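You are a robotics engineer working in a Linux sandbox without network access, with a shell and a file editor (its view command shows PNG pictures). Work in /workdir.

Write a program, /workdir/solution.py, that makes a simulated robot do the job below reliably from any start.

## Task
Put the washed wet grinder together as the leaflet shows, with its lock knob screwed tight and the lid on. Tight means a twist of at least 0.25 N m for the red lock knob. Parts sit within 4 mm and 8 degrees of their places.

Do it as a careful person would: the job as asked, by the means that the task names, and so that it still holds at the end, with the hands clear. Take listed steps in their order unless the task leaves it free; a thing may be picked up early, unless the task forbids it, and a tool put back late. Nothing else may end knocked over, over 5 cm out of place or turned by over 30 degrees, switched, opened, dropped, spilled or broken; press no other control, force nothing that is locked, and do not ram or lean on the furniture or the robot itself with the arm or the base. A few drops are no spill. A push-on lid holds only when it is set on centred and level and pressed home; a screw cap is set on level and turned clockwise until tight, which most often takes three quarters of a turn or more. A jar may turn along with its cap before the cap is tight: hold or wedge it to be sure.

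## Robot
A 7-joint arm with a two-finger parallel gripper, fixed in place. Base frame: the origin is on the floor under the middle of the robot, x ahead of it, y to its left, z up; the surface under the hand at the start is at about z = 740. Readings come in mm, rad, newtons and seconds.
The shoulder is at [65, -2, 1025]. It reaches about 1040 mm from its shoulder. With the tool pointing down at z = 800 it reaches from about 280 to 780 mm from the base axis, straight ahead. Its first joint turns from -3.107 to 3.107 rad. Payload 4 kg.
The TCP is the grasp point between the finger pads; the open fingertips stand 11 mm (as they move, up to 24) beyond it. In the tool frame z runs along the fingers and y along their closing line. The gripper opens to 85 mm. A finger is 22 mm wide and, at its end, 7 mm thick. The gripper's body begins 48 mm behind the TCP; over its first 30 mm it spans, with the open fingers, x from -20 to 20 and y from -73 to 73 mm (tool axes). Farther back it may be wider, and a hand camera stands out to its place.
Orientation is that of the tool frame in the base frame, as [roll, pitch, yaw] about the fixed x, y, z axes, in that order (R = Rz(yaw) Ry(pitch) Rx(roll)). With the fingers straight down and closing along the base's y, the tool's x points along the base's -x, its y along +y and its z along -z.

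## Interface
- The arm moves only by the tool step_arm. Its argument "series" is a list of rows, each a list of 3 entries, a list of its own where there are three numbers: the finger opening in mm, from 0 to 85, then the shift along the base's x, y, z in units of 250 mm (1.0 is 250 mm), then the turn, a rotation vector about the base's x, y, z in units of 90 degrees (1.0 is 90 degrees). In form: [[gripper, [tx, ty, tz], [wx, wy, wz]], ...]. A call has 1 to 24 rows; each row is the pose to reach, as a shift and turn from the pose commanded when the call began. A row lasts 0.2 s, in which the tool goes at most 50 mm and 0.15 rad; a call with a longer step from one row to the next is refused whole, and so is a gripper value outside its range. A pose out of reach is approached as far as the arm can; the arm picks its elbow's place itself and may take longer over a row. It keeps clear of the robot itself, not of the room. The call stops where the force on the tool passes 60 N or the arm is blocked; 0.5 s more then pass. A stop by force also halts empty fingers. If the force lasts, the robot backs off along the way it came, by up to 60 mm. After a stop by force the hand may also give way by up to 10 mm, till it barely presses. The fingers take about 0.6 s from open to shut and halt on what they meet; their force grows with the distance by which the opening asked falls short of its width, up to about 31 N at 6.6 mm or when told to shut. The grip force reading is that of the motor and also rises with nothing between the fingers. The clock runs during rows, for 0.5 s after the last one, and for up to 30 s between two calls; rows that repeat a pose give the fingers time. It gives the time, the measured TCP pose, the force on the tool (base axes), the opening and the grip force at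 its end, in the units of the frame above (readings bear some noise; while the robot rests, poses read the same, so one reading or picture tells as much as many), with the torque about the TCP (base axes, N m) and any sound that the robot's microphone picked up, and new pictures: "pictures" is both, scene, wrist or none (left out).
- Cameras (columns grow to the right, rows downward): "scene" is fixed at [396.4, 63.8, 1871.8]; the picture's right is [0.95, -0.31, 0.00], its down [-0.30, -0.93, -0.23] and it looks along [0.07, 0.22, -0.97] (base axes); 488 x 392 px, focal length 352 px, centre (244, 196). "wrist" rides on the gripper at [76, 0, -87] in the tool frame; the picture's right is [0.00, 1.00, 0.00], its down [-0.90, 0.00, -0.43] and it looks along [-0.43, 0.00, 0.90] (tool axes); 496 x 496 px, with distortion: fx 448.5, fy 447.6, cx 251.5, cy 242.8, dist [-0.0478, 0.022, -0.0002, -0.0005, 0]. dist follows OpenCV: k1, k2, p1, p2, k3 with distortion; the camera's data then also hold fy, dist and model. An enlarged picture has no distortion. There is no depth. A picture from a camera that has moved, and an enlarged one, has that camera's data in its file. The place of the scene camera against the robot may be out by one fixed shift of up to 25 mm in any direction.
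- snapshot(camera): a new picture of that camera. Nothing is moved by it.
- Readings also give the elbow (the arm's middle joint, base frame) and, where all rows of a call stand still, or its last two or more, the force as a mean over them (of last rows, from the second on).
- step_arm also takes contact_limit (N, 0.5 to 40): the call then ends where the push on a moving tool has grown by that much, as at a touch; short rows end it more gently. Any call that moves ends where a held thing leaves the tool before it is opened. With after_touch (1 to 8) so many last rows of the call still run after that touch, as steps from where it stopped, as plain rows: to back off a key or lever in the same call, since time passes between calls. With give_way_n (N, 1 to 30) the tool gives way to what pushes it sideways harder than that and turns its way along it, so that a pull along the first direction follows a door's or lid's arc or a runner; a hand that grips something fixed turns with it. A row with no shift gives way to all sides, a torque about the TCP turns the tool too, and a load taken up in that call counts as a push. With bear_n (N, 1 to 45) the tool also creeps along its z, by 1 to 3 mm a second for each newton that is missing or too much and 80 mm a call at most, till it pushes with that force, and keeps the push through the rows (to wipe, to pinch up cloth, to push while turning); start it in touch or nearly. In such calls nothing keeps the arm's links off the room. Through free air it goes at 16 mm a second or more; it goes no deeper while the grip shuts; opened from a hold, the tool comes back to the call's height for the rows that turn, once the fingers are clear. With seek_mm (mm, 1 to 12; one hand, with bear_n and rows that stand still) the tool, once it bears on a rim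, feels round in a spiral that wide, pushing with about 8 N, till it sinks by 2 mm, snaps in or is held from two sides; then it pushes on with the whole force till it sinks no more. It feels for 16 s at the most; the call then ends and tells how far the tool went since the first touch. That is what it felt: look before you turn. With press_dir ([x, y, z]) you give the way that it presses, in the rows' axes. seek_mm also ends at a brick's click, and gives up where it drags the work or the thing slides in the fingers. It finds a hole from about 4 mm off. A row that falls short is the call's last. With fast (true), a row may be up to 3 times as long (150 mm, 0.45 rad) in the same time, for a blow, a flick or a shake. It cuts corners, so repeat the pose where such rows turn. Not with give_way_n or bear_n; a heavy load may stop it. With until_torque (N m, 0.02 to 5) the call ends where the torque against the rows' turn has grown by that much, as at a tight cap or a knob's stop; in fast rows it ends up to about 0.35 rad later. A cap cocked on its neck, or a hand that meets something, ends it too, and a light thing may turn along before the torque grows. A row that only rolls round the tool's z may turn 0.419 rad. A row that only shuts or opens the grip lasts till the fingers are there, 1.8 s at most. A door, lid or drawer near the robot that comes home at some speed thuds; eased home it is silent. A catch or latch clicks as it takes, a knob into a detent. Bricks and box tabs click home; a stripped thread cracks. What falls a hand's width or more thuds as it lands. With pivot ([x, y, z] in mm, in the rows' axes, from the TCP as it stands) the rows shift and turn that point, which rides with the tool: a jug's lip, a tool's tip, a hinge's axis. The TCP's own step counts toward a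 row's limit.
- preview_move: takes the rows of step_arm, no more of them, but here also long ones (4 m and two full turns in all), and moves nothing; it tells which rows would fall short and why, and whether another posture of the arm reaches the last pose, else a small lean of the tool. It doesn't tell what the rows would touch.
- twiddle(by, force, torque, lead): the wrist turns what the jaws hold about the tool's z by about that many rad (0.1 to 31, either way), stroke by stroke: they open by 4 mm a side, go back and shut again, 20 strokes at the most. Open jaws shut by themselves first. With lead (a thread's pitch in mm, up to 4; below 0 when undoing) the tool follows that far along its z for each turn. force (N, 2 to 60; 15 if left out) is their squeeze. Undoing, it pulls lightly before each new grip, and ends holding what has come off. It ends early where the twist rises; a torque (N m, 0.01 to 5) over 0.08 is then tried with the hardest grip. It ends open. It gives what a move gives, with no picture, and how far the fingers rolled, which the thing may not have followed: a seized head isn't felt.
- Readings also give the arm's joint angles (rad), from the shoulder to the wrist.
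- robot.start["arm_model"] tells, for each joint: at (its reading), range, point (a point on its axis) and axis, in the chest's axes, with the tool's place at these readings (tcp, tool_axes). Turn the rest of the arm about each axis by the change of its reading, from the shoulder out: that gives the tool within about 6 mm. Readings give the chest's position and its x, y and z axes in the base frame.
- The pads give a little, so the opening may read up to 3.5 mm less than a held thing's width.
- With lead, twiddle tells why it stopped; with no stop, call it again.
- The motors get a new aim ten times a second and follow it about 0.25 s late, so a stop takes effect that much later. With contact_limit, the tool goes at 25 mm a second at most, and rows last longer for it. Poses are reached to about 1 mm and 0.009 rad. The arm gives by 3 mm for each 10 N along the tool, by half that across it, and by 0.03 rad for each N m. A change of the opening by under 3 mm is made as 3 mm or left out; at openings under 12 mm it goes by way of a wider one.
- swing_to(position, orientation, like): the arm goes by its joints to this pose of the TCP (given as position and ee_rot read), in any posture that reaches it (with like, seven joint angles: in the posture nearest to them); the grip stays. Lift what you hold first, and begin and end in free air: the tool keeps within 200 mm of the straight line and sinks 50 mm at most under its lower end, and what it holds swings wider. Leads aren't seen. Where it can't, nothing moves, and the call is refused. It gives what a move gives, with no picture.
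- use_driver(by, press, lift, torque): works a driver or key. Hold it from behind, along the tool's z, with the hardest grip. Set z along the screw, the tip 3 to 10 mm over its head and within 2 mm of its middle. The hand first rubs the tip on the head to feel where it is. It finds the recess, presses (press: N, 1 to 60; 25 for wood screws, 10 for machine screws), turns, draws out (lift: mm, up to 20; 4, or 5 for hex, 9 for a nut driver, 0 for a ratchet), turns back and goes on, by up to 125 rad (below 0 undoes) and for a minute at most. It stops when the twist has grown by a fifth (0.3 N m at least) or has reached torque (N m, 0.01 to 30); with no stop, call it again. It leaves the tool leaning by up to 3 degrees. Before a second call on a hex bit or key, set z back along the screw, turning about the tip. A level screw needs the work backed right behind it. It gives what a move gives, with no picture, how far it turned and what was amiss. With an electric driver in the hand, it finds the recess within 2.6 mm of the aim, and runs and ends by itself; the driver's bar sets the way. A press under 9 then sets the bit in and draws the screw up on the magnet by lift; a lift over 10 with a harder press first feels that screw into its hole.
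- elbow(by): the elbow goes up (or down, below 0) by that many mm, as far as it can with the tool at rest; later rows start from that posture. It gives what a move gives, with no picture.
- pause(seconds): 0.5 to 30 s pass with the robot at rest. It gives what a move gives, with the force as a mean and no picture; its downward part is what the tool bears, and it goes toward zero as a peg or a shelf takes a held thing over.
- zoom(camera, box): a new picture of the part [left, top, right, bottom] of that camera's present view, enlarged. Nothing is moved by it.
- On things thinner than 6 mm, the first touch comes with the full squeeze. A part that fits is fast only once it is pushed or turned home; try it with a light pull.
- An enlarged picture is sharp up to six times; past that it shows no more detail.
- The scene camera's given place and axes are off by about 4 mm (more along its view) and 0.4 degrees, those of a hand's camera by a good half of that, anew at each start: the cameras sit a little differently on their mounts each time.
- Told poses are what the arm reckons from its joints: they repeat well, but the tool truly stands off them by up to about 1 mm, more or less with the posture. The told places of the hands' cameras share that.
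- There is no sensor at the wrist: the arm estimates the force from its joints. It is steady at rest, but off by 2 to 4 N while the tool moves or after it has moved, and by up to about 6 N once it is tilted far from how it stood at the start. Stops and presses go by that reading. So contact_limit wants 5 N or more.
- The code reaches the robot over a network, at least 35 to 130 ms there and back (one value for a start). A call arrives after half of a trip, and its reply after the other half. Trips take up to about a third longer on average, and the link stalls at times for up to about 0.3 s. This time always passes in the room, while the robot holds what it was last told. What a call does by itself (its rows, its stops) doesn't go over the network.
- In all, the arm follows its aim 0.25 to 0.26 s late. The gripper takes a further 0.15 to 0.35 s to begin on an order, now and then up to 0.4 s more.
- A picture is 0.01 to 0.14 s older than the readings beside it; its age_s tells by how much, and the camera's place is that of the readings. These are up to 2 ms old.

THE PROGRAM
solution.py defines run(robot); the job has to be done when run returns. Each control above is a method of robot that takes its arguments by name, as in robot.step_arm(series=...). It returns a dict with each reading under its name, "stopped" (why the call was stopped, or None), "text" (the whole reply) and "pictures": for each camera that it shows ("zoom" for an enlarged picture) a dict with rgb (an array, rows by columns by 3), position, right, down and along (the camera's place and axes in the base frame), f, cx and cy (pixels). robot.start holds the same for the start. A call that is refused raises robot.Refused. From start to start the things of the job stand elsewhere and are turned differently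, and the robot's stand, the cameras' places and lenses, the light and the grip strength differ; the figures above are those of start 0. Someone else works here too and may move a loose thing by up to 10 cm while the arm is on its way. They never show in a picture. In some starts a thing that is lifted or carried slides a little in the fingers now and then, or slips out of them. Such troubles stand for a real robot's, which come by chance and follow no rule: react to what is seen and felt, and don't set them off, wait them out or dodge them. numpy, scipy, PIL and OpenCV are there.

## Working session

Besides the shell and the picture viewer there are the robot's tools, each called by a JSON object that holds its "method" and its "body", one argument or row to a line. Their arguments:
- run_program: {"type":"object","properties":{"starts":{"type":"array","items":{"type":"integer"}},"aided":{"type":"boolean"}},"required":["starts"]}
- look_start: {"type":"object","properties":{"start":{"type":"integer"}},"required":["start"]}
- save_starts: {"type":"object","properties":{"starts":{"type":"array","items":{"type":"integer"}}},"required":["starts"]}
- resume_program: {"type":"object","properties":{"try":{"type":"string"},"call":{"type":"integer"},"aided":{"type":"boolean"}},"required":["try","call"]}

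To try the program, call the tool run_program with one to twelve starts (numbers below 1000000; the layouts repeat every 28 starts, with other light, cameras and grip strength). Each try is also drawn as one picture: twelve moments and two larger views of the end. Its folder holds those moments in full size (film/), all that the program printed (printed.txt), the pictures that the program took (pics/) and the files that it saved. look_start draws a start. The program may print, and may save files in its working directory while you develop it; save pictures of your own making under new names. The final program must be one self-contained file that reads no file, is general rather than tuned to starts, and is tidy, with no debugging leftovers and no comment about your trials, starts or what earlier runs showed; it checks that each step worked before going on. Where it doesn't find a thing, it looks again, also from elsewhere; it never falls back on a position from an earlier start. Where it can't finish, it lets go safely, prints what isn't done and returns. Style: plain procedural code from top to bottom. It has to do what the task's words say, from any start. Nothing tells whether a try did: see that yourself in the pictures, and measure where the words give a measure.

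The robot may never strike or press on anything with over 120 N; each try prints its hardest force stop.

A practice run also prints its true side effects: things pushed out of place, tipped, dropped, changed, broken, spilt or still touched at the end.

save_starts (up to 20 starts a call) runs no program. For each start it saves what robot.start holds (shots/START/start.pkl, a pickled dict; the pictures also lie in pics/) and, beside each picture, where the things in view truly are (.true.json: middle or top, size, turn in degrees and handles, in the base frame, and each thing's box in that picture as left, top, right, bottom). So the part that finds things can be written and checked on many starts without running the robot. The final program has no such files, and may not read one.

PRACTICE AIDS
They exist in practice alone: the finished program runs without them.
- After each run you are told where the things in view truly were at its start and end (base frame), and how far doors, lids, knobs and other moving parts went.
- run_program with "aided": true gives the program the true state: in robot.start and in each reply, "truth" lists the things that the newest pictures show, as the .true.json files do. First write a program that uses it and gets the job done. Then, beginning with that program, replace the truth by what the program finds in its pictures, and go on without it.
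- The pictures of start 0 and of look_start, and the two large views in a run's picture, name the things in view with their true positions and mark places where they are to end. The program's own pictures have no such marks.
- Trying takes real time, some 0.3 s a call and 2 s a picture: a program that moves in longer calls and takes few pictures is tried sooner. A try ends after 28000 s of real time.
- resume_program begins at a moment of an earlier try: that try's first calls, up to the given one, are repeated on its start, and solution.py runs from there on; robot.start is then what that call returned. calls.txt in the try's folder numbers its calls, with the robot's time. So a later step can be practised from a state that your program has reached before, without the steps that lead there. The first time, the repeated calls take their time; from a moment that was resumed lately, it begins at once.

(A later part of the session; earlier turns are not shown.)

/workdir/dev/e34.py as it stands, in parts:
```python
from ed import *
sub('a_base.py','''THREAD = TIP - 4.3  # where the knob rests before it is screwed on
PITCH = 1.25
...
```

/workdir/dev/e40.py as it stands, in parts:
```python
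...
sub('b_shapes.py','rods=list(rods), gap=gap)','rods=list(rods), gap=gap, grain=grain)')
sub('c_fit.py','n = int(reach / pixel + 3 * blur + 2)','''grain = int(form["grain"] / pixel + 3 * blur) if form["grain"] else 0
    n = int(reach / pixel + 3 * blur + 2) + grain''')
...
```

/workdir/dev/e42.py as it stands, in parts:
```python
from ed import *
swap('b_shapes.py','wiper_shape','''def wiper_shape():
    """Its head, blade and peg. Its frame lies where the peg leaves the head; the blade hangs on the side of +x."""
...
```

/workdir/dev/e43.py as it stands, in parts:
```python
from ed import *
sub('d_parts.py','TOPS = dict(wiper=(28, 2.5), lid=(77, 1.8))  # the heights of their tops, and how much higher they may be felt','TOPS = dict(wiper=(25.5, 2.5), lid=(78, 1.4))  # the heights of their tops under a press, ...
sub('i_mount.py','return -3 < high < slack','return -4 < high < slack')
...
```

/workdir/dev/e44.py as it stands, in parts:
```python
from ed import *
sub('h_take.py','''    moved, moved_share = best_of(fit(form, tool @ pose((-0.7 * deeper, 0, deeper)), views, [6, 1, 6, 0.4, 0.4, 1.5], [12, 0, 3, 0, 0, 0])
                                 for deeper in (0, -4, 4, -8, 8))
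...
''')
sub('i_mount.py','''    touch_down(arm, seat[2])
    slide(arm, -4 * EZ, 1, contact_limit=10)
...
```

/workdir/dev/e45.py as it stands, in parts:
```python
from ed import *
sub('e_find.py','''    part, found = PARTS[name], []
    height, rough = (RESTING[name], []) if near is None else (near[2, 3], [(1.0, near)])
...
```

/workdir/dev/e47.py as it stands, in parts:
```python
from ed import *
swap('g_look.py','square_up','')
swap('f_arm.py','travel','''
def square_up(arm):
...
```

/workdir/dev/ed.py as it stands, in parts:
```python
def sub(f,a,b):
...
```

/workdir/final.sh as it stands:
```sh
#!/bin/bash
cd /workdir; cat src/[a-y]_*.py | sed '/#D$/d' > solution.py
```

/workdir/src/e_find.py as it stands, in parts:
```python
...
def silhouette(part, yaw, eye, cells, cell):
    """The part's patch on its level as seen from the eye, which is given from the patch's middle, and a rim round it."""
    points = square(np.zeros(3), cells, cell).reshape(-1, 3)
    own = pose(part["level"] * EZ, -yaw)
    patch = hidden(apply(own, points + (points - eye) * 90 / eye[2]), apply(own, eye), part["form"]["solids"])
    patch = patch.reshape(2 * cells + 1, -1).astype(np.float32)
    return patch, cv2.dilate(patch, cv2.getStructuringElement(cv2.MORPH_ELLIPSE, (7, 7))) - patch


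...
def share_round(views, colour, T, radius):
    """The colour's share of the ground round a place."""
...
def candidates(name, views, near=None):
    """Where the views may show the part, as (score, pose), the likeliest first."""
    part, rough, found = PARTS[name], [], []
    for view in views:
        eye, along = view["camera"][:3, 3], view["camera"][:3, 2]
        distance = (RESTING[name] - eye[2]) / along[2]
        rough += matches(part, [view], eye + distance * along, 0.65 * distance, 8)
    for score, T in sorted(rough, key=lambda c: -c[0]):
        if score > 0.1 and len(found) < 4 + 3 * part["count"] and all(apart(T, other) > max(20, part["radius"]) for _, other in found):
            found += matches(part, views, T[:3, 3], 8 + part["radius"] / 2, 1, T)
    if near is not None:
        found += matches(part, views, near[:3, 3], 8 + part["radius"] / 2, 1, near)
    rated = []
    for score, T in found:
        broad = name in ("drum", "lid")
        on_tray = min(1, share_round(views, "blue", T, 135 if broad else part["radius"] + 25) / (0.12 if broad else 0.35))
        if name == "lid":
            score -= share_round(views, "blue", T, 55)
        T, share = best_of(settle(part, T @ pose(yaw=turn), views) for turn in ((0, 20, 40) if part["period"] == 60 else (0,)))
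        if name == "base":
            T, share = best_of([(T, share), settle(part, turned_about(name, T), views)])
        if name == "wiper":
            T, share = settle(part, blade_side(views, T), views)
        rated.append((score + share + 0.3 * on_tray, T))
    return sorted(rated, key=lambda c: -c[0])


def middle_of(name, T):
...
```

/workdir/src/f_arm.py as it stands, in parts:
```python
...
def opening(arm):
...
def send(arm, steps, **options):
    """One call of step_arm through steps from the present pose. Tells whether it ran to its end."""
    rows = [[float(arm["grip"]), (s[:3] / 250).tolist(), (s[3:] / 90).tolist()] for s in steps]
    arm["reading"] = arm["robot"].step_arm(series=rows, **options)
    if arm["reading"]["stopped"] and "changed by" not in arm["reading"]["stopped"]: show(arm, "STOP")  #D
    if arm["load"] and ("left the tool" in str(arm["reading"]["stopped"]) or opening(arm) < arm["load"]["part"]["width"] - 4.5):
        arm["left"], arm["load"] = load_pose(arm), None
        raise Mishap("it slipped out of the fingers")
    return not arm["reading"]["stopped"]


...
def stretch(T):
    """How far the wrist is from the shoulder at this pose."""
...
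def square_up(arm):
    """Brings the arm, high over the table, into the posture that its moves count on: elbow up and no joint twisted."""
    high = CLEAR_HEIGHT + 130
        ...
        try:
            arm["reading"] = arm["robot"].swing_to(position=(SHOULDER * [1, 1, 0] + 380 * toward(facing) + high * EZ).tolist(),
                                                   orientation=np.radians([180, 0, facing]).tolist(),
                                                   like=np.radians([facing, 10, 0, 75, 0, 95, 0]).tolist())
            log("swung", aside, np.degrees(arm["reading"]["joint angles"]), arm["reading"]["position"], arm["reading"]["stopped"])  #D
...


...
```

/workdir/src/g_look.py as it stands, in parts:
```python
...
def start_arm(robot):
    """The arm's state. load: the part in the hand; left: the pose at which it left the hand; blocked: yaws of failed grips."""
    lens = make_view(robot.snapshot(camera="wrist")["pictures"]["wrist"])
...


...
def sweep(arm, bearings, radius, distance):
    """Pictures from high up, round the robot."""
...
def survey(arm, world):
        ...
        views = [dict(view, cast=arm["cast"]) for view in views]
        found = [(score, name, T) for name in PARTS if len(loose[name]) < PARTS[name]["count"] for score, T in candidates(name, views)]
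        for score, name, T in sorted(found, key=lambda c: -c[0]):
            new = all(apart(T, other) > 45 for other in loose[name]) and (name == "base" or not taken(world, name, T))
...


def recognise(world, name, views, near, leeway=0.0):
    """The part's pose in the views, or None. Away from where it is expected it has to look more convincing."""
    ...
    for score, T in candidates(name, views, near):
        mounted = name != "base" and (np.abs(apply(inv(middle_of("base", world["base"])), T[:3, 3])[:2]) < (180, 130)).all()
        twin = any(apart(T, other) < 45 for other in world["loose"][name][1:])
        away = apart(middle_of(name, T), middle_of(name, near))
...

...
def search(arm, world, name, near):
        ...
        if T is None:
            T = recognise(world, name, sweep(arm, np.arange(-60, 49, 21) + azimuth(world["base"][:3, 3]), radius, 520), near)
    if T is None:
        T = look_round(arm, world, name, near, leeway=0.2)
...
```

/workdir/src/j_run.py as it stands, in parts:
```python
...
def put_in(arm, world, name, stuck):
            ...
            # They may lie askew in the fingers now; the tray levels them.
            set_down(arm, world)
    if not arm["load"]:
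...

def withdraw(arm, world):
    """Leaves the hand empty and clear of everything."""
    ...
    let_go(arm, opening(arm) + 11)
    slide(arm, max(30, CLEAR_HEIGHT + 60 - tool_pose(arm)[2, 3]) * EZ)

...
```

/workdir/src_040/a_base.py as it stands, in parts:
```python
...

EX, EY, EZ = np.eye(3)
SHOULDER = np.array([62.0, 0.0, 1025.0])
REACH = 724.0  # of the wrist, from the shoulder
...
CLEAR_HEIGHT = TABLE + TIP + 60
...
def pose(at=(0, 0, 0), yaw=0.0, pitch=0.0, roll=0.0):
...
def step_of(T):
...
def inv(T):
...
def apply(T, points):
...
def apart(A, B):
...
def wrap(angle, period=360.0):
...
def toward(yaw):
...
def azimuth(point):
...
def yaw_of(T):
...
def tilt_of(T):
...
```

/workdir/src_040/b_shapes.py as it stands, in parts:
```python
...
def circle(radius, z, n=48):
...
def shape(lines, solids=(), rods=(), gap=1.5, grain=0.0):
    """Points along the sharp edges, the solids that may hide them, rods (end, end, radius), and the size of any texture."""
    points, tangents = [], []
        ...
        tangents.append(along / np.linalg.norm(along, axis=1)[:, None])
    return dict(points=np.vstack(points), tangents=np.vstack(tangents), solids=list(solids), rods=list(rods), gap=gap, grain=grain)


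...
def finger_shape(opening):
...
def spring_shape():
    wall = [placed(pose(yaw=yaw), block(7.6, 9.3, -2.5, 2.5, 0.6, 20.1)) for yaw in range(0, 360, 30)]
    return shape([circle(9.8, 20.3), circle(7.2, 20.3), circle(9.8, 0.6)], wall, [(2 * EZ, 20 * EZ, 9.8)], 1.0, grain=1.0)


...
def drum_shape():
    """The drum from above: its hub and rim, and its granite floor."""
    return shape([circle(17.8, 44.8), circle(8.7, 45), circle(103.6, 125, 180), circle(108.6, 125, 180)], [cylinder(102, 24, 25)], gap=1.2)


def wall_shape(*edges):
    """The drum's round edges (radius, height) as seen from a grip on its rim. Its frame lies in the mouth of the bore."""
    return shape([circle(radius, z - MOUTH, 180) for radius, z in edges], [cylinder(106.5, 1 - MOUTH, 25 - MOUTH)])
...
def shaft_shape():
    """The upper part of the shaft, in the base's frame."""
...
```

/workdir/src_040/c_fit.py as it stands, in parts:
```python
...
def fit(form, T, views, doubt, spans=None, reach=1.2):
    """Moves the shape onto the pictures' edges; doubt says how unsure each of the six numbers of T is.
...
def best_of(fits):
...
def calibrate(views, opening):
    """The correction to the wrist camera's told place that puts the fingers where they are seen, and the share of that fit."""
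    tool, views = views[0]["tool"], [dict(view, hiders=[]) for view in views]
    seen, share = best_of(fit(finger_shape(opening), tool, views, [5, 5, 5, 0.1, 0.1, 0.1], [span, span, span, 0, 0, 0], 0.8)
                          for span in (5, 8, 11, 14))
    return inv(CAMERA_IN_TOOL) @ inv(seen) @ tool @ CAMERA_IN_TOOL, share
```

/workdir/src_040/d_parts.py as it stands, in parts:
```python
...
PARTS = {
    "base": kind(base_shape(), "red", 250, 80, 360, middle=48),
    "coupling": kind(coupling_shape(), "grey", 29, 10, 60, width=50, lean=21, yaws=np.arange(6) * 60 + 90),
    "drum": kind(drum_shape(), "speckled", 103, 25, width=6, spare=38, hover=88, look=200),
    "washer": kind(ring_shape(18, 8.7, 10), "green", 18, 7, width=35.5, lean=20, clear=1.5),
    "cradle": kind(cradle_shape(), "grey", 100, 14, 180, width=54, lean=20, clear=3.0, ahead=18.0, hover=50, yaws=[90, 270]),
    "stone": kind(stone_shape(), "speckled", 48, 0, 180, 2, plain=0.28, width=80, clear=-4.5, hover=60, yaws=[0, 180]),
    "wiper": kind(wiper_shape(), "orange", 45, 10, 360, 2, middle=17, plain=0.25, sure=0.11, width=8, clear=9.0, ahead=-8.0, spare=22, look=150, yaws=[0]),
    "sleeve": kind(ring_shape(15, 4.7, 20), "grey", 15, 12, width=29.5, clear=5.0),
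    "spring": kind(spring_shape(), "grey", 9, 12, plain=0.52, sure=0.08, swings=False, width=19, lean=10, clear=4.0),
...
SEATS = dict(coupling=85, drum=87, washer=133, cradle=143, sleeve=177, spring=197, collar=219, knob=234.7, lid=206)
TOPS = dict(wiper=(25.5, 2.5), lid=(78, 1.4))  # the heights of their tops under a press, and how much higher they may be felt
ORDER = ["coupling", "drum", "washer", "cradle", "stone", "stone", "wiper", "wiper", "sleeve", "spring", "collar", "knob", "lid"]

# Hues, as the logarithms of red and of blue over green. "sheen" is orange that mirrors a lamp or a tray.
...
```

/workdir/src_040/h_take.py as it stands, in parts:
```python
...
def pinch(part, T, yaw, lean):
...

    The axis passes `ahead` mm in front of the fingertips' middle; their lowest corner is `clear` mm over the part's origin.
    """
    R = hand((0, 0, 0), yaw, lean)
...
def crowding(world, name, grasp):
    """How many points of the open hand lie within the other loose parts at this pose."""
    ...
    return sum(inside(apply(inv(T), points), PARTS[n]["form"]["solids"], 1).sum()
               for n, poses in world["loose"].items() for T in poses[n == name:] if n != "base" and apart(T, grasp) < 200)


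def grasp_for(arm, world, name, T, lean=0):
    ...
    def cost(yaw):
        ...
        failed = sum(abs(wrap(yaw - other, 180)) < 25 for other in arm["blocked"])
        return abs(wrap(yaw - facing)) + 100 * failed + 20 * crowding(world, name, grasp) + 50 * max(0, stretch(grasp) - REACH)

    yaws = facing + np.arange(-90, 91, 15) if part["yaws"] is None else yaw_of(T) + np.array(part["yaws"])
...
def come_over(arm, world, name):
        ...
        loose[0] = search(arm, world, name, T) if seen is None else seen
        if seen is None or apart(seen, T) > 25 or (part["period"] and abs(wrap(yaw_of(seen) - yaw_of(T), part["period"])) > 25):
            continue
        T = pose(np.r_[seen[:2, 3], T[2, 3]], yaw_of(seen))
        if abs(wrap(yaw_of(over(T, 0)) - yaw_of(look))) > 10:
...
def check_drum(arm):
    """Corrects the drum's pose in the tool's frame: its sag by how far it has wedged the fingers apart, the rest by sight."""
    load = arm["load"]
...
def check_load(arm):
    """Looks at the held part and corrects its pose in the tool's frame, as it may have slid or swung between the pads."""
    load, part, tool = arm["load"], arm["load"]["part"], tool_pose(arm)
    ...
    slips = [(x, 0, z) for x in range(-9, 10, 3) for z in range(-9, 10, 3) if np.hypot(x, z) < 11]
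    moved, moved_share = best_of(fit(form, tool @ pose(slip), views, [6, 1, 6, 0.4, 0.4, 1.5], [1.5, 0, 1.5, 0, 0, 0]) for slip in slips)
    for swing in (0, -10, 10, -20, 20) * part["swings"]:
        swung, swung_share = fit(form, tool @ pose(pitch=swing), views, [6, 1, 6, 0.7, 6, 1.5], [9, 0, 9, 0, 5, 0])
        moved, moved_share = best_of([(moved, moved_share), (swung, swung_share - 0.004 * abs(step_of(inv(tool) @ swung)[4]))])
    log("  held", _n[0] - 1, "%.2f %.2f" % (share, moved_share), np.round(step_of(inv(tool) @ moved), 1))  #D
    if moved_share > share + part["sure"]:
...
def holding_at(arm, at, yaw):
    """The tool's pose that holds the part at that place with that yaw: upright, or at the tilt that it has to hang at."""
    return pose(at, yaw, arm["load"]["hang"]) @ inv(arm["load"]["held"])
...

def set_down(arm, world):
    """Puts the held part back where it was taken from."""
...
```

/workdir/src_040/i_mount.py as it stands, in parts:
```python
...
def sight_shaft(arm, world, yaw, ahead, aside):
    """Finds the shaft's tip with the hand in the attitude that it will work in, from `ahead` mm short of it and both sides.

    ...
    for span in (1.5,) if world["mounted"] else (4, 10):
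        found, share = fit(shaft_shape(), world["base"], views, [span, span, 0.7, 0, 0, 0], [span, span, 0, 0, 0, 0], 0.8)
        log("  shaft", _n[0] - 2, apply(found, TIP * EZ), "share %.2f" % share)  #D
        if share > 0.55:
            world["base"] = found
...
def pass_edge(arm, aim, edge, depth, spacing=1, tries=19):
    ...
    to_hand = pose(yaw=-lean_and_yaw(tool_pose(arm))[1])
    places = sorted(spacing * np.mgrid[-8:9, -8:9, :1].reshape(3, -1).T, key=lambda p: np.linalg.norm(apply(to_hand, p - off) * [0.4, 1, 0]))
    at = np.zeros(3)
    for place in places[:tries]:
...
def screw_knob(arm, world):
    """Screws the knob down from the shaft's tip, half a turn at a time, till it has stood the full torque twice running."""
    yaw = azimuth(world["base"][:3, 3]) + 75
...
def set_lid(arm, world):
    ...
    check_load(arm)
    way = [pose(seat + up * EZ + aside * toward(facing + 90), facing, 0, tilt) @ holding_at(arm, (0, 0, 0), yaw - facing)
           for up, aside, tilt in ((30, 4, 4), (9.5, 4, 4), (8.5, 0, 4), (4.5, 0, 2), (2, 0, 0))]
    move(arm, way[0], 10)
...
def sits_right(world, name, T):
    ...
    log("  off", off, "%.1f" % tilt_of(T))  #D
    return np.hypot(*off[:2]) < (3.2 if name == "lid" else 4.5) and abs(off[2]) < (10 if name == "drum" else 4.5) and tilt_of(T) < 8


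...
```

```bash
cd /workdir && cp -r src src_044 && cd dev && cat > e48.py <<'E'
from ed import *
sub('a_base.py','EX, EY, EZ = np.eye(3)','EX = np.array([1.0, 0.0, 0.0])\nEZ = np.array([0.0, 0.0, 1.0])')
f='b_shapes.py'
sub(f,'"""Points along the sharp edges, the solids that may hide them, rods (end, end, radius), and the size of any texture."""','"""Points along the sharp edges, solids that may hide them, rods (end, end, radius), and the size of any grain."""')
sub(f,'tangents=np.vstack(tangents), solids=list(solids),','tangents=np.vstack(tangents),\n                solids=list(solids),')
sub(f,'circle(9.8, 0.6)], wall, [(2','circle(9.8, 0.6)],\n                 wall, [(2')
sub(f,'circle(108.6, 125, 180)], [cylinder','circle(108.6, 125, 180)],\n                 [cylinder')
sub(f,"as seen from a grip on its rim. Its frame lies in the mouth of the bore.","as seen from a grip on its rim, with its frame in the bore's mouth.")
f='c_fit.py'
sub(f,"The correction to the wrist camera's told place that puts the fingers where they are seen, and the share of that fit.","The correction to the wrist camera's told place that puts the fingers where they are seen, with its share.")
sub(f,'''    seen, share = best_of(fit(finger_shape(opening), tool, views, [5, 5, 5, 0.1, 0.1, 0.1], [span, span, span, 0, 0, 0], 0.8)
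''','''    fingers = finger_shape(opening)
    seen, share = best_of(fit(fingers, tool, views, [5, 5, 5, 0.1, 0.1, 0.1], [span, span, span, 0, 0, 0], 0.8)
''')
f='d_parts.py'
sub(f,'180, width=54, lean=20,','180,\n                   width=54, lean=20,')
sub(f,'plain=0.28, width=80,','plain=0.28,\n                  width=80,')
sub(f,'sure=0.11, width=8,','sure=0.11,\n                  width=8,')
sub(f,'TOPS = dict(wiper=(25.5, 2.5), lid=(78, 1.4))  # the heights of their tops under a press, and how much higher they may be felt','TOPS = dict(wiper=(25.5, 2.5), lid=(78, 1.4))  # how high their tops are felt under a press, and the slack in that')
sub(f,'"wiper", "wiper", "sleeve"','"wiper", "wiper",\n         "sleeve"')
f='e_find.py'
sub(f,"as seen from the eye, which is given from the patch's middle, and a rim round it.","as seen from the eye (given from the patch's middle), and a rim round it.")
sub(f,'''        if score > 0.1 and len(found) < 4 + 3 * part["count"] and all(apart(T, other) > max(20, part["radius"]) for _, other in found):
''','''        new = all(apart(T, other) > max(20, part["radius"]) for _, other in found)
        if score > 0.1 and new and len(found) < 4 + 3 * part["count"]:
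''')
sub(f,'''        broad = name in ("drum", "lid")
        on_tray = min(1, share_round(views, "blue", T, 135 if broad else part["radius"] + 25) / (0.12 if broad else 0.35))
''','''        on_tray = min(1, share_round(views, "blue", T, around) / blue_enough)
''')
sub(f,'''    rated = []
''','''    around, blue_enough = (135, 0.12) if name in ("drum", "lid") else (part["radius"] + 25, 0.35)
    turns, rated = (0, 20, 40) if part["period"] == 60 else (0,), []
''')
sub(f,'for turn in ((0, 20, 40) if part["period"] == 60 else (0,)))','for turn in turns)')
f='f_arm.py'
sub(f,'''    if arm["load"] and ("left the tool" in str(arm["reading"]["stopped"]) or opening(arm) < arm["load"]["part"]["width"] - 4.5):
''','''    stopped = arm["reading"]["stopped"]
    if arm["load"] and ("left the tool" in str(stopped) or opening(arm) < arm["load"]["part"]["width"] - 4.5):
''')
sub(f,'''    return not arm["reading"]["stopped"]''','''    return not stopped''')
sub(f,'''        try:
            arm["reading"] = arm["robot"].swing_to(position=(SHOULDER * [1, 1, 0] + 380 * toward(facing) + high * EZ).tolist(),
''','''        place = SHOULDER * [1, 1, 0] + 380 * toward(facing) + high * EZ
        try:
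            arm["reading"] = arm["robot"].swing_to(position=place.tolist(),
''')
f='g_look.py'
sub(f,"load: the part in the hand; left: the pose at which it left the hand; blocked: yaws of failed grips.","load: the part in the hand; left: where it left the hand; blocked: yaws of failed grips.")
sub(f,'''        found = [(score, name, T) for name in PARTS if len(loose[name]) < PARTS[name]["count"] for score, T in candidates(name, views)]
''','''        missing = [name for name in PARTS if len(loose[name]) < PARTS[name]["count"]]
        found = [(score, name, T) for name in missing for score, T in candidates(name, views)]
''')
sub(f,'''        mounted = name != "base" and (np.abs(apply(inv(middle_of("base", world["base"])), T[:3, 3])[:2]) < (180, 130)).all()
''','''        from_base = apply(inv(middle_of("base", world["base"])), T[:3, 3])
        mounted = name != "base" and (np.abs(from_base[:2]) < (180, 130)).all()
''')
sub(f,'''            T = recognise(world, name, sweep(arm, np.arange(-60, 49, 21) + azimuth(world["base"][:3, 3]), radius, 520), near)
''','''            views = sweep(arm, np.arange(-60, 49, 21) + azimuth(world["base"][:3, 3]), radius, 520)
            T = recognise(world, name, views, near)
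''')
f='h_take.py'
sub(f,"middle; their lowest corner is `clear`","middle;\n    their lowest corner is `clear`")
sub(f,"for T in poses[n == name:] if n","for T in poses[n == name:]\n               if n")
sub(f,'''        return abs(wrap(yaw - facing)) + 100 * failed + 20 * crowding(world, name, grasp) + 50 * max(0, stretch(grasp) - REACH)
''','''        overreach = max(0, stretch(grasp) - REACH)
        return abs(wrap(yaw - facing)) + 100 * failed + 20 * crowding(world, name, grasp) + 50 * overreach
''')
sub(f,'''        if seen is None or apart(seen, T) > 25 or (part["period"] and abs(wrap(yaw_of(seen) - yaw_of(T), part["period"])) > 25):
            continue
''','''        if seen is None or apart(seen, T) > 25:
            continue
        if part["period"] and abs(wrap(yaw_of(seen) - yaw_of(T), part["period"])) > 25:
            continue
''')
sub(f,"Corrects the drum's pose in the tool's frame: its sag by how far it has wedged the fingers apart, the rest by sight.","Corrects the drum's pose in the hand: its sag by how far it has wedged the fingers apart, the rest by sight.")
sub(f,"corrects its pose in the tool's frame, as it may","corrects its pose in the hand, as it may")
sub(f,"[1.5, 0, 1.5, 0, 0, 0]) for slip in slips)","[1.5, 0, 1.5, 0, 0, 0])\n                                 for slip in slips)")
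sub(f,'''        moved, moved_share = best_of([(moved, moved_share), (swung, swung_share - 0.004 * abs(step_of(inv(tool) @ swung)[4]))])
''','''        swung_share -= 0.004 * abs(step_of(inv(tool) @ swung)[4])
        moved, moved_share = best_of([(moved, moved_share), (swung, swung_share)])
''')
sub(f,"with that yaw: upright, or at the tilt that it has to hang at.","with that yaw: upright, or tilted as it has to hang.")
sub(f,'def set_down(arm, world):','def set_down(arm):')
f='i_mount.py'
sub(f,'''"""Finds the shaft's tip with the hand in the attitude that it will work in, from `ahead` mm short of it and both sides.''','''"""Finds the shaft's tip with the hand in its working attitude, from `ahead` mm short of it and from both sides.''')
sub(f,'''        found, share = fit(shaft_shape(), world["base"], views, [span, span, 0.7, 0, 0, 0], [span, span, 0, 0, 0, 0], 0.8)
''','''        found, share = fit(shaft_shape(), world["base"], views,
                           [span, span, 0.7, 0, 0, 0], [span, span, 0, 0, 0, 0], 0.8)
''')
sub(f,".reshape(3, -1).T, key=lambda p:",".reshape(3, -1).T,\n                    key=lambda p:")
sub(f,"Screws the knob down from the shaft's tip, half a turn at a time, till","Screws the knob down, half a turn at a time, till")
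sub(f,'''    way = [pose(seat + up * EZ + aside * toward(facing + 90), facing, 0, tilt) @ holding_at(arm, (0, 0, 0), yaw - facing)
''','''    holding = holding_at(arm, (0, 0, 0), yaw - facing)
    way = [pose(seat + up * EZ + aside * toward(facing + 90), facing, 0, tilt) @ holding
''')
sub(f,'''    return np.hypot(*off[:2]) < (3.2 if name == "lid" else 4.5) and abs(off[2]) < (10 if name == "drum" else 4.5) and tilt_of(T) < 8
''','''    centred = np.hypot(*off[:2]) < (3.2 if name == "lid" else 4.5)
    return centred and abs(off[2]) < (10 if name == "drum" else 4.5) and tilt_of(T) < 8
''')
s=open('../src/j_run.py').read().replace('set_down(arm, world)','set_down(arm)').replace('withdraw(arm, world)','withdraw(arm)').replace('max(30, CLEAR_HEIGHT + 60','max(60, CLEAR_HEIGHT + 60')
open('../src/j_run.py','w').write(s)
E
python e48.py; cd ..; ./final.sh; awk 'length>120' solution.py; python -c "
exec(open('solution.py').read()); print('ok')"; grep -n -E 'log\(|show\(|tell\(|truth|pickle|open\(' solution.py | grep -v np.log; grep -c '' solution.py; grep -n -A2 -B2 '^$' solution.py | awk -F'[-:]' '{ if ($2=="" ) c++; else c=0; if (c>2) print "blank run at",$1}' | head; tail -c 200 solution.py | cat -A | tail -3
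```

```text
ok
1609
    except (Unfinished, Mishap, robot.Refused) as reason:$
        print("Stopped: %s. Not done: %s." % (reason, ", ".join(ORDER[len(world["mounted"]):])))$
    withdraw(arm)$
```

{"method": "run_program", "body": {
  "starts": [200,201,202,203,204,205,206,207,208,209,210,211]
}}

```text
start 200: the program ran to its end; ended at 1054 s after 488 calls; force stops 0; side effects: none; picture: runs/044_start200/film.png
truly, at the start (base frame, mm): grinder base middle [415.0, 495.0, 859.0], turned -35.0 degrees; black drive coupling middle [495.0, 207.0, 751.0], turned -47.0 degrees; grinder drum middle [89.0, 687.0, 806.0], turned -44.0 degrees; green washer middle [543.0, 156.0, 749.0], turned -47.0 degrees; roller cradle middle [765.0, 366.0, 761.0], turned -47.0 degrees; black sleeve middle [553.0, 269.0, 754.0], turned -47.0 degrees; coil spring middle [598.0, 222.0, 755.0], turned -47.0 degrees; brass collar middle [723.0, 134.0, 748.0], turned -47.0 degrees; clear drum lid middle [259.0, 862.0, 783.0], turned -44.0 degrees; roller stone middle [640.0, 324.0, 784.0], turned -47.0 degrees; orange wiper middle [603.0, 123.0, 777.0], turned -47.0 degrees; roller stone middle [723.0, 236.0, 784.0], turned -47.0 degrees; orange wiper middle [651.0, 72.0, 777.0], turned -47.0 degrees; red lock knob middle [801.0, 211.0, 756.0], turned -47.0 degrees; blue tray middle [684.0, 248.0, 762.0], turned -47.0 degrees
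truly, at the end (base frame, mm): grinder base middle [415.0, 495.0, 859.0], turned -35.0 degrees; grinder drum middle [376.0, 522.0, 889.0], turned -99.0 degrees; green washer middle [376.0, 522.0, 878.0], turned -17.0 degrees; roller cradle middle [376.0, 521.0, 900.0], turned -33.0 degrees; black sleeve middle [376.0, 522.0, 927.0], turned -109.0 degrees; clear drum lid middle [376.0, 521.0, 985.0], turned -63.0 degrees; roller stone middle [421.0, 492.0, 894.0], turned -34.0 degrees; orange wiper middle [335.0, 458.0, 891.0], turned 147.0 degrees; roller stone middle [330.0, 550.0, 894.0], turned 147.0 degrees; orange wiper middle [416.0, 585.0, 891.0], turned -33.0 degrees; red lock knob middle [375.0, 522.0, 980.0], turned 48.0 degrees
The drum, attempt 1: it would not go in.
The drum, attempt 2: it slipped out of the fingers.
The grinder is put together, with its knob tight and its lid on.

start 201: the program ran to its end; ended at 970 s after 463 calls; force stops 0; side effects: none; picture: runs/044_start201/film.png
truly, at the start (base frame, mm): grinder base middle [291.0, 475.0, 859.0], turned -35.0 degrees; black drive coupling middle [389.0, 156.0, 751.0], turned -45.0 degrees; grinder drum middle [-53.0, 665.0, 806.0], turned -48.0 degrees; green washer middle [438.0, 106.0, 749.0], turned -45.0 degrees; roller cradle middle [654.0, 322.0, 761.0], turned -45.0 degrees; black sleeve middle [445.0, 219.0, 754.0], turned -45.0 degrees; coil spring middle [491.0, 173.0, 755.0], turned -45.0 degrees; brass collar middle [619.0, 88.0, 748.0], turned -45.0 degrees; clear drum lid middle [128.0, 829.0, 783.0], turned -48.0 degrees; roller stone middle [531.0, 276.0, 784.0], turned -45.0 degrees; orange wiper middle [499.0, 75.0, 777.0], turned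 -45.0 degrees; roller stone middle [616.0, 191.0, 784.0], turned -45.0 degrees; orange wiper middle [549.0, 25.0, 777.0], turned -45.0 degrees; red lock knob middle [695.0, 168.0, 756.0], turned -45.0 degrees
truly, at the end (base frame, mm): grinder base middle [291.0, 475.0, 859.0], turned -35.0 degrees; grinder drum middle [252.0, 503.0, 889.0], turned -96.0 degrees; green washer middle [252.0, 503.0, 878.0], turned -5.0 degrees; roller cradle middle [252.0, 502.0, 900.0], turned -32.0 degrees; black sleeve middle [251.0, 502.0, 927.0], turned -53.0 degrees; clear drum lid middle [252.0, 502.0, 985.0], turned -64.0 degrees; roller stone middle [206.0, 530.0, 894.0], turned 147.0 degrees; orange wiper middle [291.0, 566.0, 891.0], turned -32.0 degrees; roller stone middle [298.0, 474.0, 894.0], turned -33.0 degrees; orange wiper middle [212.0, 439.0, 891.0], turned 148.0 degrees; red lock knob middle [252.0, 503.0, 980.0], turned 36.0 degrees
The sleeve, attempt 1: the fingers met something.
The sleeve, attempt 2: the fingers met something.
The sleeve, attempt 3: the fingers met something.
The grinder is put together, with its knob tight and its lid on.

start 202: the program ran to its end; ended at 965 s after 435 calls; force stops 0; side effects: none; picture: runs/044_start202/film.png
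truly, at the start (base frame, mm): grinder base middle [299.0, 419.0, 859.0], turned -33.0 degrees; black drive coupling middle [438.0, 139.0, 751.0], turned -47.0 degrees; grinder drum middle [-18.0, 644.0, 806.0], turned -46.0 degrees; green washer middle [486.0, 87.0, 749.0], turned -47.0 degrees; roller cradle middle [708.0, 296.0, 761.0], turned -47.0 degrees; black sleeve middle [496.0, 200.0, 754.0], turned -47.0 degrees; coil spring middle [541.0, 153.0, 755.0], turned -47.0 degrees; brass collar middle [665.0, 64.0, 748.0], turned -47.0 degrees; clear drum lid middle [157.0, 813.0, 783.0], turned -46.0 degrees; roller stone middle [583.0, 255.0, 784.0], turned -47.0 degrees; orange wiper middle [545.0, 54.0, 777.0], turned -47.0 degrees; roller stone middle [665.0, 167.0, 784.0], turned -47.0 degrees; orange wiper middle [593.0, 3.0, 777.0], turned -47.0 degrees; red lock knob middle [744.0, 141.0, 756.0], turned -47.0 degrees
truly, at the end (base frame, mm): grinder base middle [299.0, 419.0, 859.0], turned -33.0 degrees; grinder drum middle [259.0, 445.0, 889.0], turned -94.0 degrees; roller cradle middle [259.0, 445.0, 900.0], turned -30.0 degrees; black sleeve middle [259.0, 445.0, 927.0], turned -104.0 degrees; clear drum lid middle [259.0, 445.0, 985.0], turned -63.0 degrees; roller stone middle [308.0, 417.0, 894.0], turned -31.0 degrees; orange wiper middle [297.0, 510.0, 891.0], turned -30.0 degrees; roller stone middle [213.0, 472.0, 894.0], turned 149.0 degrees; orange wiper middle [222.0, 380.0, 891.0], turned 150.0 degrees; red lock knob middle [259.0, 445.0, 980.0], turned 37.0 degrees
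The grinder is put together, with its knob tight and its lid on.

start 203: the program ran to its end; ended at 986 s after 446 calls; force stops 0; side effects: none; picture: runs/044_start203/film.png
truly, at the start (base frame, mm): grinder base middle [406.0, -313.0, 859.0], turned -154.0 degrees; black drive coupling middle [125.0, -437.0, 751.0], turned -134.0 degrees; grinder drum middle [641.0, 24.0, 806.0], turned -134.0 degrees; green washer middle [77.0, -487.0, 749.0], turned -134.0 degrees; roller cradle middle [298.0, -698.0, 761.0], turned -134.0 degrees; black sleeve middle [190.0, -492.0, 754.0], turned -134.0 degrees; coil spring middle [145.0, -539.0, 755.0], turned -134.0 degrees; brass collar middle [63.0, -668.0, 748.0], turned -134.0 degrees; clear drum lid middle [816.0, -145.0, 783.0], turned -134.0 degrees; roller stone middle [249.0, -575.0, 784.0], turned -134.0 degrees; orange wiper middle [47.0, -549.0, 777.0], turned -134.0 degrees; roller stone middle [166.0, -662.0, 784.0], turned -134.0 degrees; orange wiper middle [-1.0, -599.0, 777.0], turned -134.0 degrees; red lock knob middle [144.0, -742.0, 756.0], turned -134.0 degrees; blue tray middle [176.0, -623.0, 762.0], turned -134.0 degrees
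truly, at the end (base frame, mm): grinder base middle [406.0, -313.0, 859.0], turned -154.0 degrees; grinder drum middle [449.0, -291.0, 889.0], turned -155.0 degrees; roller cradle middle [449.0, -292.0, 900.0], turned -154.0 degrees; black sleeve middle [449.0, -291.0, 927.0], turned 146.0 degrees; clear drum lid middle [448.0, -291.0, 985.0], turned -160.0 degrees; roller stone middle [400.0, -317.0, 894.0], turned -154.0 degrees; orange wiper middle [417.0, -225.0, 891.0], turned 26.0 degrees; roller stone middle [498.0, -269.0, 894.0], turned 26.0 degrees; orange wiper middle [482.0, -359.0, 891.0], turned -154.0 degrees; red lock knob middle [449.0, -292.0, 980.0], turned -84.0 degrees
The collar, attempt 1: it slipped out of the fingers.
The grinder is put together, with its knob tight and its lid on.

start 204: the program ran to its end; ended at 930 s after 435 calls; force stops 0; side effects: none; picture: runs/044_start204/film.png
truly, at the start (base frame, mm): grinder base middle [381.0, 329.0, 859.0], turned -39.0 degrees; black drive coupling middle [495.0, 49.0, 751.0], turned -45.0 degrees; grinder drum middle [78.0, 580.0, 806.0], turned -43.0 degrees; green washer middle [544.0, 0.0, 749.0], turned -45.0 degrees; roller cradle middle [760.0, 216.0, 761.0], turned -45.0 degrees; black sleeve middle [552.0, 113.0, 754.0], turned -45.0 degrees; coil spring middle [598.0, 67.0, 755.0], turned -45.0 degrees; brass collar middle [725.0, -18.0, 748.0], turned -45.0 degrees; clear drum lid middle [244.0, 759.0, 783.0], turned -43.0 degrees; roller stone middle [637.0, 170.0, 784.0], turned -45.0 degrees; orange wiper middle [605.0, -31.0, 777.0], turned -45.0 degrees; roller stone middle [722.0, 85.0, 784.0], turned -45.0 degrees; orange wiper middle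 [655.0, -81.0, 777.0], turned -45.0 degrees; red lock knob middle [801.0, 62.0, 756.0], turned -45.0 degrees
truly, at the end (base frame, mm): grinder base middle [381.0, 329.0, 859.0], turned -39.0 degrees; grinder drum middle [344.0, 360.0, 889.0], turned -101.0 degrees; green washer middle [344.0, 359.0, 878.0], turned 5.0 degrees; roller cradle middle [343.0, 359.0, 900.0], turned -36.0 degrees; black sleeve middle [343.0, 360.0, 927.0], turned -98.0 degrees; clear drum lid middle [343.0, 359.0, 985.0], turned -65.0 degrees; roller stone middle [299.0, 391.0, 894.0], turned 143.0 degrees; orange wiper middle [299.0, 299.0, 891.0], turned 144.0 degrees; roller stone middle [387.0, 327.0, 894.0], turned -37.0 degrees; orange wiper middle [387.0, 420.0, 891.0], turned -36.0 degrees; red lock knob middle [343.0, 360.0, 980.0], turned 34.0 degrees
The grinder is put together, with its knob tight and its lid on.

start 205: the program ran to its end; ended at 954 s after 436 calls; force stops 0; side effects: none; picture: runs/044_start205/film.png
truly, at the start (base frame, mm): grinder base middle [360.0, 417.0, 859.0], turned -62.0 degrees; black drive coupling middle [495.0, 120.0, 751.0], turned -45.0 degrees; grinder drum middle [52.0, 641.0, 806.0], turned -45.0 degrees; green washer middle [544.0, 71.0, 749.0], turned -45.0 degrees; roller cradle middle [760.0, 286.0, 761.0], turned -45.0 degrees; black sleeve middle [552.0, 184.0, 754.0], turned -45.0 degrees; coil spring middle [598.0, 138.0, 755.0], turned -45.0 degrees; brass collar middle [725.0, 53.0, 748.0], turned -45.0 degrees; clear drum lid middle [223.0, 814.0, 783.0], turned -45.0 degrees; roller stone middle [637.0, 241.0, 784.0], turned -45.0 degrees; orange wiper middle [605.0, 40.0, 777.0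], turned -45.0 degrees; roller stone middle [722.0, 156.0, 784.0], turned -45.0 degrees; orange wiper middle [655.0, -10.0, 777.0], turned -45.0 degrees; red lock knob middle [801.0, 132.0, 756.0], turned -45.0 degrees
truly, at the end (base frame, mm): grinder base middle [360.0, 417.0, 859.0], turned -62.0 degrees; grinder drum middle [338.0, 460.0, 889.0], turned -62.0 degrees; green washer middle [338.0, 459.0, 878.0], turned -26.0 degrees; roller cradle middle [338.0, 460.0, 900.0], turned -60.0 degrees; black sleeve middle [337.0, 460.0, 927.0], turned -128.0 degrees; clear drum lid middle [337.0, 461.0, 985.0], turned -64.0 degrees; roller stone middle [311.0, 508.0, 894.0], turned 118.0 degrees; orange wiper middle [273.0, 423.0, 891.0], turned 120.0 degrees; roller stone middle [365.0, 411.0, 894.0], turned -62.0 degrees; orange wiper middle [403.0, 497.0, 891.0], turned -60.0 degrees; red lock knob middle [338.0, 460.0, 980.0], turned 1.0 degrees
The grinder is put together, with its knob tight and its lid on.

start 206: the program ran to its end; ended at 936 s after 433 calls; force stops 0; side effects: none; picture: runs/044_start206/film.png
truly, at the start (base frame, mm): grinder base middle [396.0, 456.0, 859.0], turned -58.0 degrees; black drive coupling middle [503.0, 133.0, 751.0], turned -46.0 degrees; grinder drum middle [51.0, 638.0, 806.0], turned -44.0 degrees; green washer middle [551.0, 82.0, 749.0], turned -46.0 degrees; roller cradle middle [771.0, 293.0, 761.0], turned -46.0 degrees; black sleeve middle [561.0, 195.0, 754.0], turned -46.0 degrees; coil spring middle [606.0, 148.0, 755.0], turned -46.0 degrees; brass collar middle [731.0, 60.0, 748.0], turned -46.0 degrees; clear drum lid middle [221.0, 813.0, 783.0], turned -44.0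 degrees; roller stone middle [647.0, 250.0, 784.0], turned -46.0 degrees; orange wiper middle [611.0, 49.0, 777.0], turned -46.0 degrees; roller stone middle [730.0, 163.0, 784.0], turned -46.0 degrees; orange wiper middle [660.0, -1.0, 777.0], turned -46.0 degrees; red lock knob middle [809.0, 138.0, 756.0], turned -46.0 degrees; blue tray middle [691.0, 174.0, 762.0], turned -46.0 degrees
truly, at the end (base frame, mm): grinder base middle [396.0, 456.0, 859.0], turned -58.0 degrees; grinder drum middle [371.0, 498.0, 889.0], turned -63.0 degrees; green washer middle [370.0, 497.0, 878.0], turned -24.0 degrees; roller cradle middle [370.0, 496.0, 900.0], turned -55.0 degrees; black sleeve middle [371.0, 497.0, 927.0], turned -127.0 degrees; clear drum lid middle [370.0, 497.0, 985.0], turned -65.0 degrees; roller stone middle [401.0, 452.0, 894.0], turned -56.0 degrees; orange wiper middle [431.0, 539.0, 891.0], turned -55.0 degrees; roller stone middle [339.0, 540.0, 894.0], turned 125.0 degrees; orange wiper middle [309.0, 453.0, 891.0], turned 125.0 degrees; red lock knob middle [370.0, 497.0, 980.0], turned 15.0 degrees
The grinder is put together, with its knob tight and its lid on.

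start 207: the program ran to its end; ended at 989 s after 458 calls; force stops 0; side effects: none; picture: runs/044_start207/film.png
truly, at the start (base frame, mm): grinder base middle [423.0, 470.0, 859.0], turned -32.0 degrees; black drive coupling middle [532.0, 150.0, 751.0], turned -43.0 degrees; grinder drum middle [105.0, 668.0, 806.0], turned -44.0 degrees; green washer middle [583.0, 103.0, 749.0], turned -43.0 degrees; roller cradle middle [791.0, 325.0, 761.0], turned -43.0 degrees; black sleeve middle [586.0, 216.0, 754.0], turned -43.0 degrees; coil spring middle [634.0, 171.0, 755.0], turned -43.0 degrees; brass collar middle [764.0, 91.0, 748.0], turned -43.0 degrees; clear drum lid middle [275.0, 843.0, 783.0], turned -44.0 degrees; roller stone middle [670.0, 276.0, 784.0], turned -43.0 degrees; orange wiper middle [645.0, 74.0, 777.0], turned -43.0 degrees; roller stone middle [757.0, 194.0, 784.0], turned -43.0 degrees; orange wiper middle [696.0, 26.0, 777.0], turned -43.0 degrees; red lock knob middle [838.0, 173.0, 756.0], turned -43.0 degrees
truly, at the end (base frame, mm): grinder base middle [423.0, 470.0, 859.0], turned -32.0 degrees; grinder drum middle [382.0, 496.0, 889.0], turned -91.0 degrees; green washer middle [383.0, 496.0, 878.0], turned 13.0 degrees; roller cradle middle [383.0, 496.0, 900.0], turned -33.0 degrees; black sleeve middle [382.0, 496.0, 927.0], turned -98.0 degrees; clear drum lid middle [383.0, 496.0, 985.0], turned -62.0 degrees; roller stone middle [430.0, 466.0, 894.0], turned -32.0 degrees; orange wiper middle [343.0, 433.0, 891.0], turned 147.0 degrees; roller stone middle [339.0, 525.0, 894.0], turned 148.0 degrees; orange wiper middle [424.0, 559.0, 891.0], turned -33.0 degrees; red lock knob middle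 [383.0, 496.0, 980.0], turned 42.0 degrees
The arm can't swing there: it found no way there; nothing moved
The arm can't swing there: it found no way there; nothing moved
The grinder is put together, with its knob tight and its lid on.

start 208: the program ran to its end; ended at 980 s after 434 calls; force stops 0; side effects: none; picture: runs/044_start208/film.png
truly, at the start (base frame, mm): grinder base middle [395.0, 351.0, 859.0], turned -56.0 degrees; black drive coupling middle [495.0, 49.0, 751.0], turned -45.0 degrees; grinder drum middle [85.0, 612.0, 806.0], turned -50.0 degrees; green washer middle [544.0, 0.0, 749.0], turned -45.0 degrees; roller cradle middle [760.0, 216.0, 761.0], turned -45.0 degrees; black sleeve middle [552.0, 113.0, 754.0], turned -45.0 degrees; coil spring middle [598.0, 67.0, 755.0], turned -45.0 degrees; brass collar middle [725.0, -18.0, 748.0], turned -45.0 degrees; clear drum lid middle [272.0, 768.0, 783.0], turned -50.0 degrees; roller stone middle [637.0, 170.0, 784.0], turned -45.0 degrees; orange wiper middle [605.0, -31.0, 777.0], turned -45.0 degrees; roller stone middle [722.0, 85.0, 784.0], turned -45.0 degrees; orange wiper middle [655.0, -81.0, 777.0], turned -45.0 degrees; red lock knob middle [801.0, 62.0, 756.0], turned -45.0 degrees
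truly, at the end (base frame, mm): grinder base middle [395.0, 351.0, 859.0], turned -56.0 degrees; grinder drum middle [368.0, 392.0, 889.0], turned -62.0 degrees; green washer middle [369.0, 391.0, 878.0], turned -12.0 degrees; roller cradle middle [369.0, 391.0, 900.0], turned -55.0 degrees; black sleeve middle [368.0, 391.0, 927.0], turned -114.0 degrees; clear drum lid middle [368.0, 391.0, 985.0], turned -73.0 degrees; roller stone middle [400.0, 346.0, 894.0], turned -56.0 degrees; orange wiper middle [308.0, 348.0, 891.0], turned 125.0 degrees; roller stone middle [338.0, 434.0, 894.0], turned 124.0 degrees; orange wiper middle [430.0, 434.0, 891.0], turned -55.0 degrees; red lock knob middle [368.0, 391.0, 980.0], turned 19.0 degrees
The grinder is put together, with its knob tight and its lid on.

start 209: the program ran to its end; ended at 931 s after 431 calls; force stops 0; side effects: none; picture: runs/044_start209/film.png
truly, at the start (base frame, mm): grinder base middle [394.0, 341.0, 859.0], turned -46.0 degrees; black drive coupling middle [495.0, 49.0, 751.0], turned -45.0 degrees; grinder drum middle [92.0, 597.0, 806.0], turned -47.0 degrees; green washer middle [544.0, 0.0, 749.0], turned -45.0 degrees; roller cradle middle [760.0, 216.0, 761.0], turned -45.0 degrees; black sleeve middle [552.0, 113.0, 754.0], turned -45.0 degrees; coil spring middle [598.0, 67.0, 755.0], turned -45.0 degrees; brass collar middle [725.0, -18.0, 748.0], turned -45.0 degrees; clear drum lid middle [271.0, 762.0, 783.0], turned -47.0 degrees; roller stone middle [637.0, 170.0, 784.0], turned -45.0 degrees; orange wiper middle [605.0, -31.0, 777.0], turned -45.0 degrees; roller stone middle [722.0, 85.0, 784.0], turned -45.0 degrees; orange wiper middle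 [655.0, -81.0, 777.0], turned -45.0 degrees; red lock knob middle [801.0, 62.0, 756.0], turned -45.0 degrees
truly, at the end (base frame, mm): grinder base middle [394.0, 341.0, 859.0], turned -46.0 degrees; grinder drum middle [361.0, 376.0, 889.0], turned -109.0 degrees; green washer middle [361.0, 375.0, 878.0], turned -2.0 degrees; roller cradle middle [361.0, 376.0, 900.0], turned -45.0 degrees; black sleeve middle [361.0, 376.0, 927.0], turned -104.0 degrees; clear drum lid middle [359.0, 375.0, 985.0], turned -71.0 degrees; roller stone middle [399.0, 338.0, 894.0], turned -45.0 degrees; orange wiper middle [308.0, 322.0, 891.0], turned 135.0 degrees; roller stone middle [323.0, 413.0, 894.0], turned 135.0 degrees; orange wiper middle [414.0, 429.0, 891.0], turned -45.0 degrees; red lock knob middle [361.0, 375.0, 980.0], turned 25.0 degrees
The grinder is put together, with its knob tight and its lid on.

start 210: the program ran to its end; ended at 993 s after 448 calls; force stops 0; side effects: none; picture: runs/044_start210/film.png
truly, at the start (base frame, mm): grinder base middle [408.0, 502.0, 859.0], turned -44.0 degrees; black drive coupling middle [529.0, 156.0, 751.0], turned -44.0 degrees; grinder drum middle [130.0, 685.0, 806.0], turned -39.0 degrees; green washer middle [579.0, 107.0, 749.0], turned -44.0 degrees; roller cradle middle [791.0, 327.0, 761.0], turned -44.0 degrees; black sleeve middle [584.0, 220.0, 754.0], turned -44.0 degrees; coil spring middle [631.0, 175.0, 755.0], turned -44.0 degrees; brass collar middle [760.0, 93.0, 748.0], turned -44.0 degrees; clear drum lid middle [285.0, 874.0, 783.0], turned -39.0 degrees; roller stone middle [668.0, 279.0, 784.0], turned -44.0 degrees; orange wiper middle [641.0, 77.0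, 777.0], turned -44.0 degrees; roller stone middle [755.0, 195.0, 784.0], turned -44.0 degrees; orange wiper middle [691.0, 28.0, 777.0], turned -44.0 degrees; red lock knob middle [835.0, 173.0, 756.0], turned -44.0 degrees; blue tray middle [715.0, 205.0, 762.0], turned -44.0 degrees
truly, at the end (base frame, mm): grinder base middle [408.0, 502.0, 859.0], turned -44.0 degrees; grinder drum middle [373.0, 535.0, 889.0], turned -46.0 degrees; roller cradle middle [374.0, 535.0, 900.0], turned -43.0 degrees; black sleeve middle [373.0, 534.0, 927.0], turned -110.0 degrees; clear drum lid middle [374.0, 535.0, 985.0], turned -55.0 degrees; roller stone middle [413.0, 500.0, 894.0], turned -43.0 degrees; orange wiper middle [323.0, 480.0, 891.0], turned 137.0 degrees; roller stone middle [333.0, 573.0, 894.0], turned 136.0 degrees; orange wiper middle [425.0, 590.0, 891.0], turned -43.0 degrees; red lock knob middle [373.0, 535.0, 980.0], turned 25.0 degrees
The grinder is put together, with its knob tight and its lid on.

start 211: the program ran to its end; ended at 934 s after 430 calls; force stops 0; side effects: none; picture: runs/044_start211/film.png
truly, at the start (base frame, mm): grinder base middle [442.0, 453.0, 859.0], turned -52.0 degrees; black drive coupling middle [543.0, 175.0, 751.0], turned -47.0 degrees; grinder drum middle [113.0, 667.0, 806.0], turned -45.0 degrees; green washer middle [590.0, 123.0, 749.0], turned -47.0 degrees; roller cradle middle [814.0, 331.0, 761.0], turned -47.0 degrees; black sleeve middle [602.0, 236.0, 754.0], turned -47.0 degrees; coil spring middle [646.0, 189.0, 755.0], turned -47.0 degrees; brass collar middle [770.0, 99.0, 748.0], turned -47.0 degrees; clear drum lid middle [286.0, 839.0, 783.0], turned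 -45.0 degrees; roller stone middle [689.0, 290.0, 784.0], turned -47.0 degrees; orange wiper middle [650.0, 90.0, 777.0], turned -47.0 degrees; roller stone middle [770.0, 202.0, 784.0], turned -47.0 degrees; orange wiper middle [697.0, 39.0, 777.0], turned -47.0 degrees; red lock knob middle [849.0, 175.0, 756.0], turned -47.0 degrees
truly, at the end (base frame, mm): grinder base middle [442.0, 453.0, 859.0], turned -52.0 degrees; grinder drum middle [413.0, 492.0, 889.0], turned -54.0 degrees; roller cradle middle [413.0, 492.0, 900.0], turned -54.0 degrees; black sleeve middle [412.0, 492.0, 927.0], turned -124.0 degrees; clear drum lid middle [413.0, 491.0, 985.0], turned -66.0 degrees; roller stone middle [382.0, 535.0, 894.0], turned 127.0 degrees; orange wiper middle [352.0, 447.0, 891.0], turned 126.0 degrees; roller stone middle [446.0, 447.0, 894.0], turned -52.0 degrees; orange wiper middle [473.0, 536.0, 891.0], turned -54.0 degrees; red lock knob middle [412.0, 491.0, 980.0], turned 22.0 degrees
The grinder is put together, with its knob tight and its lid on.
```

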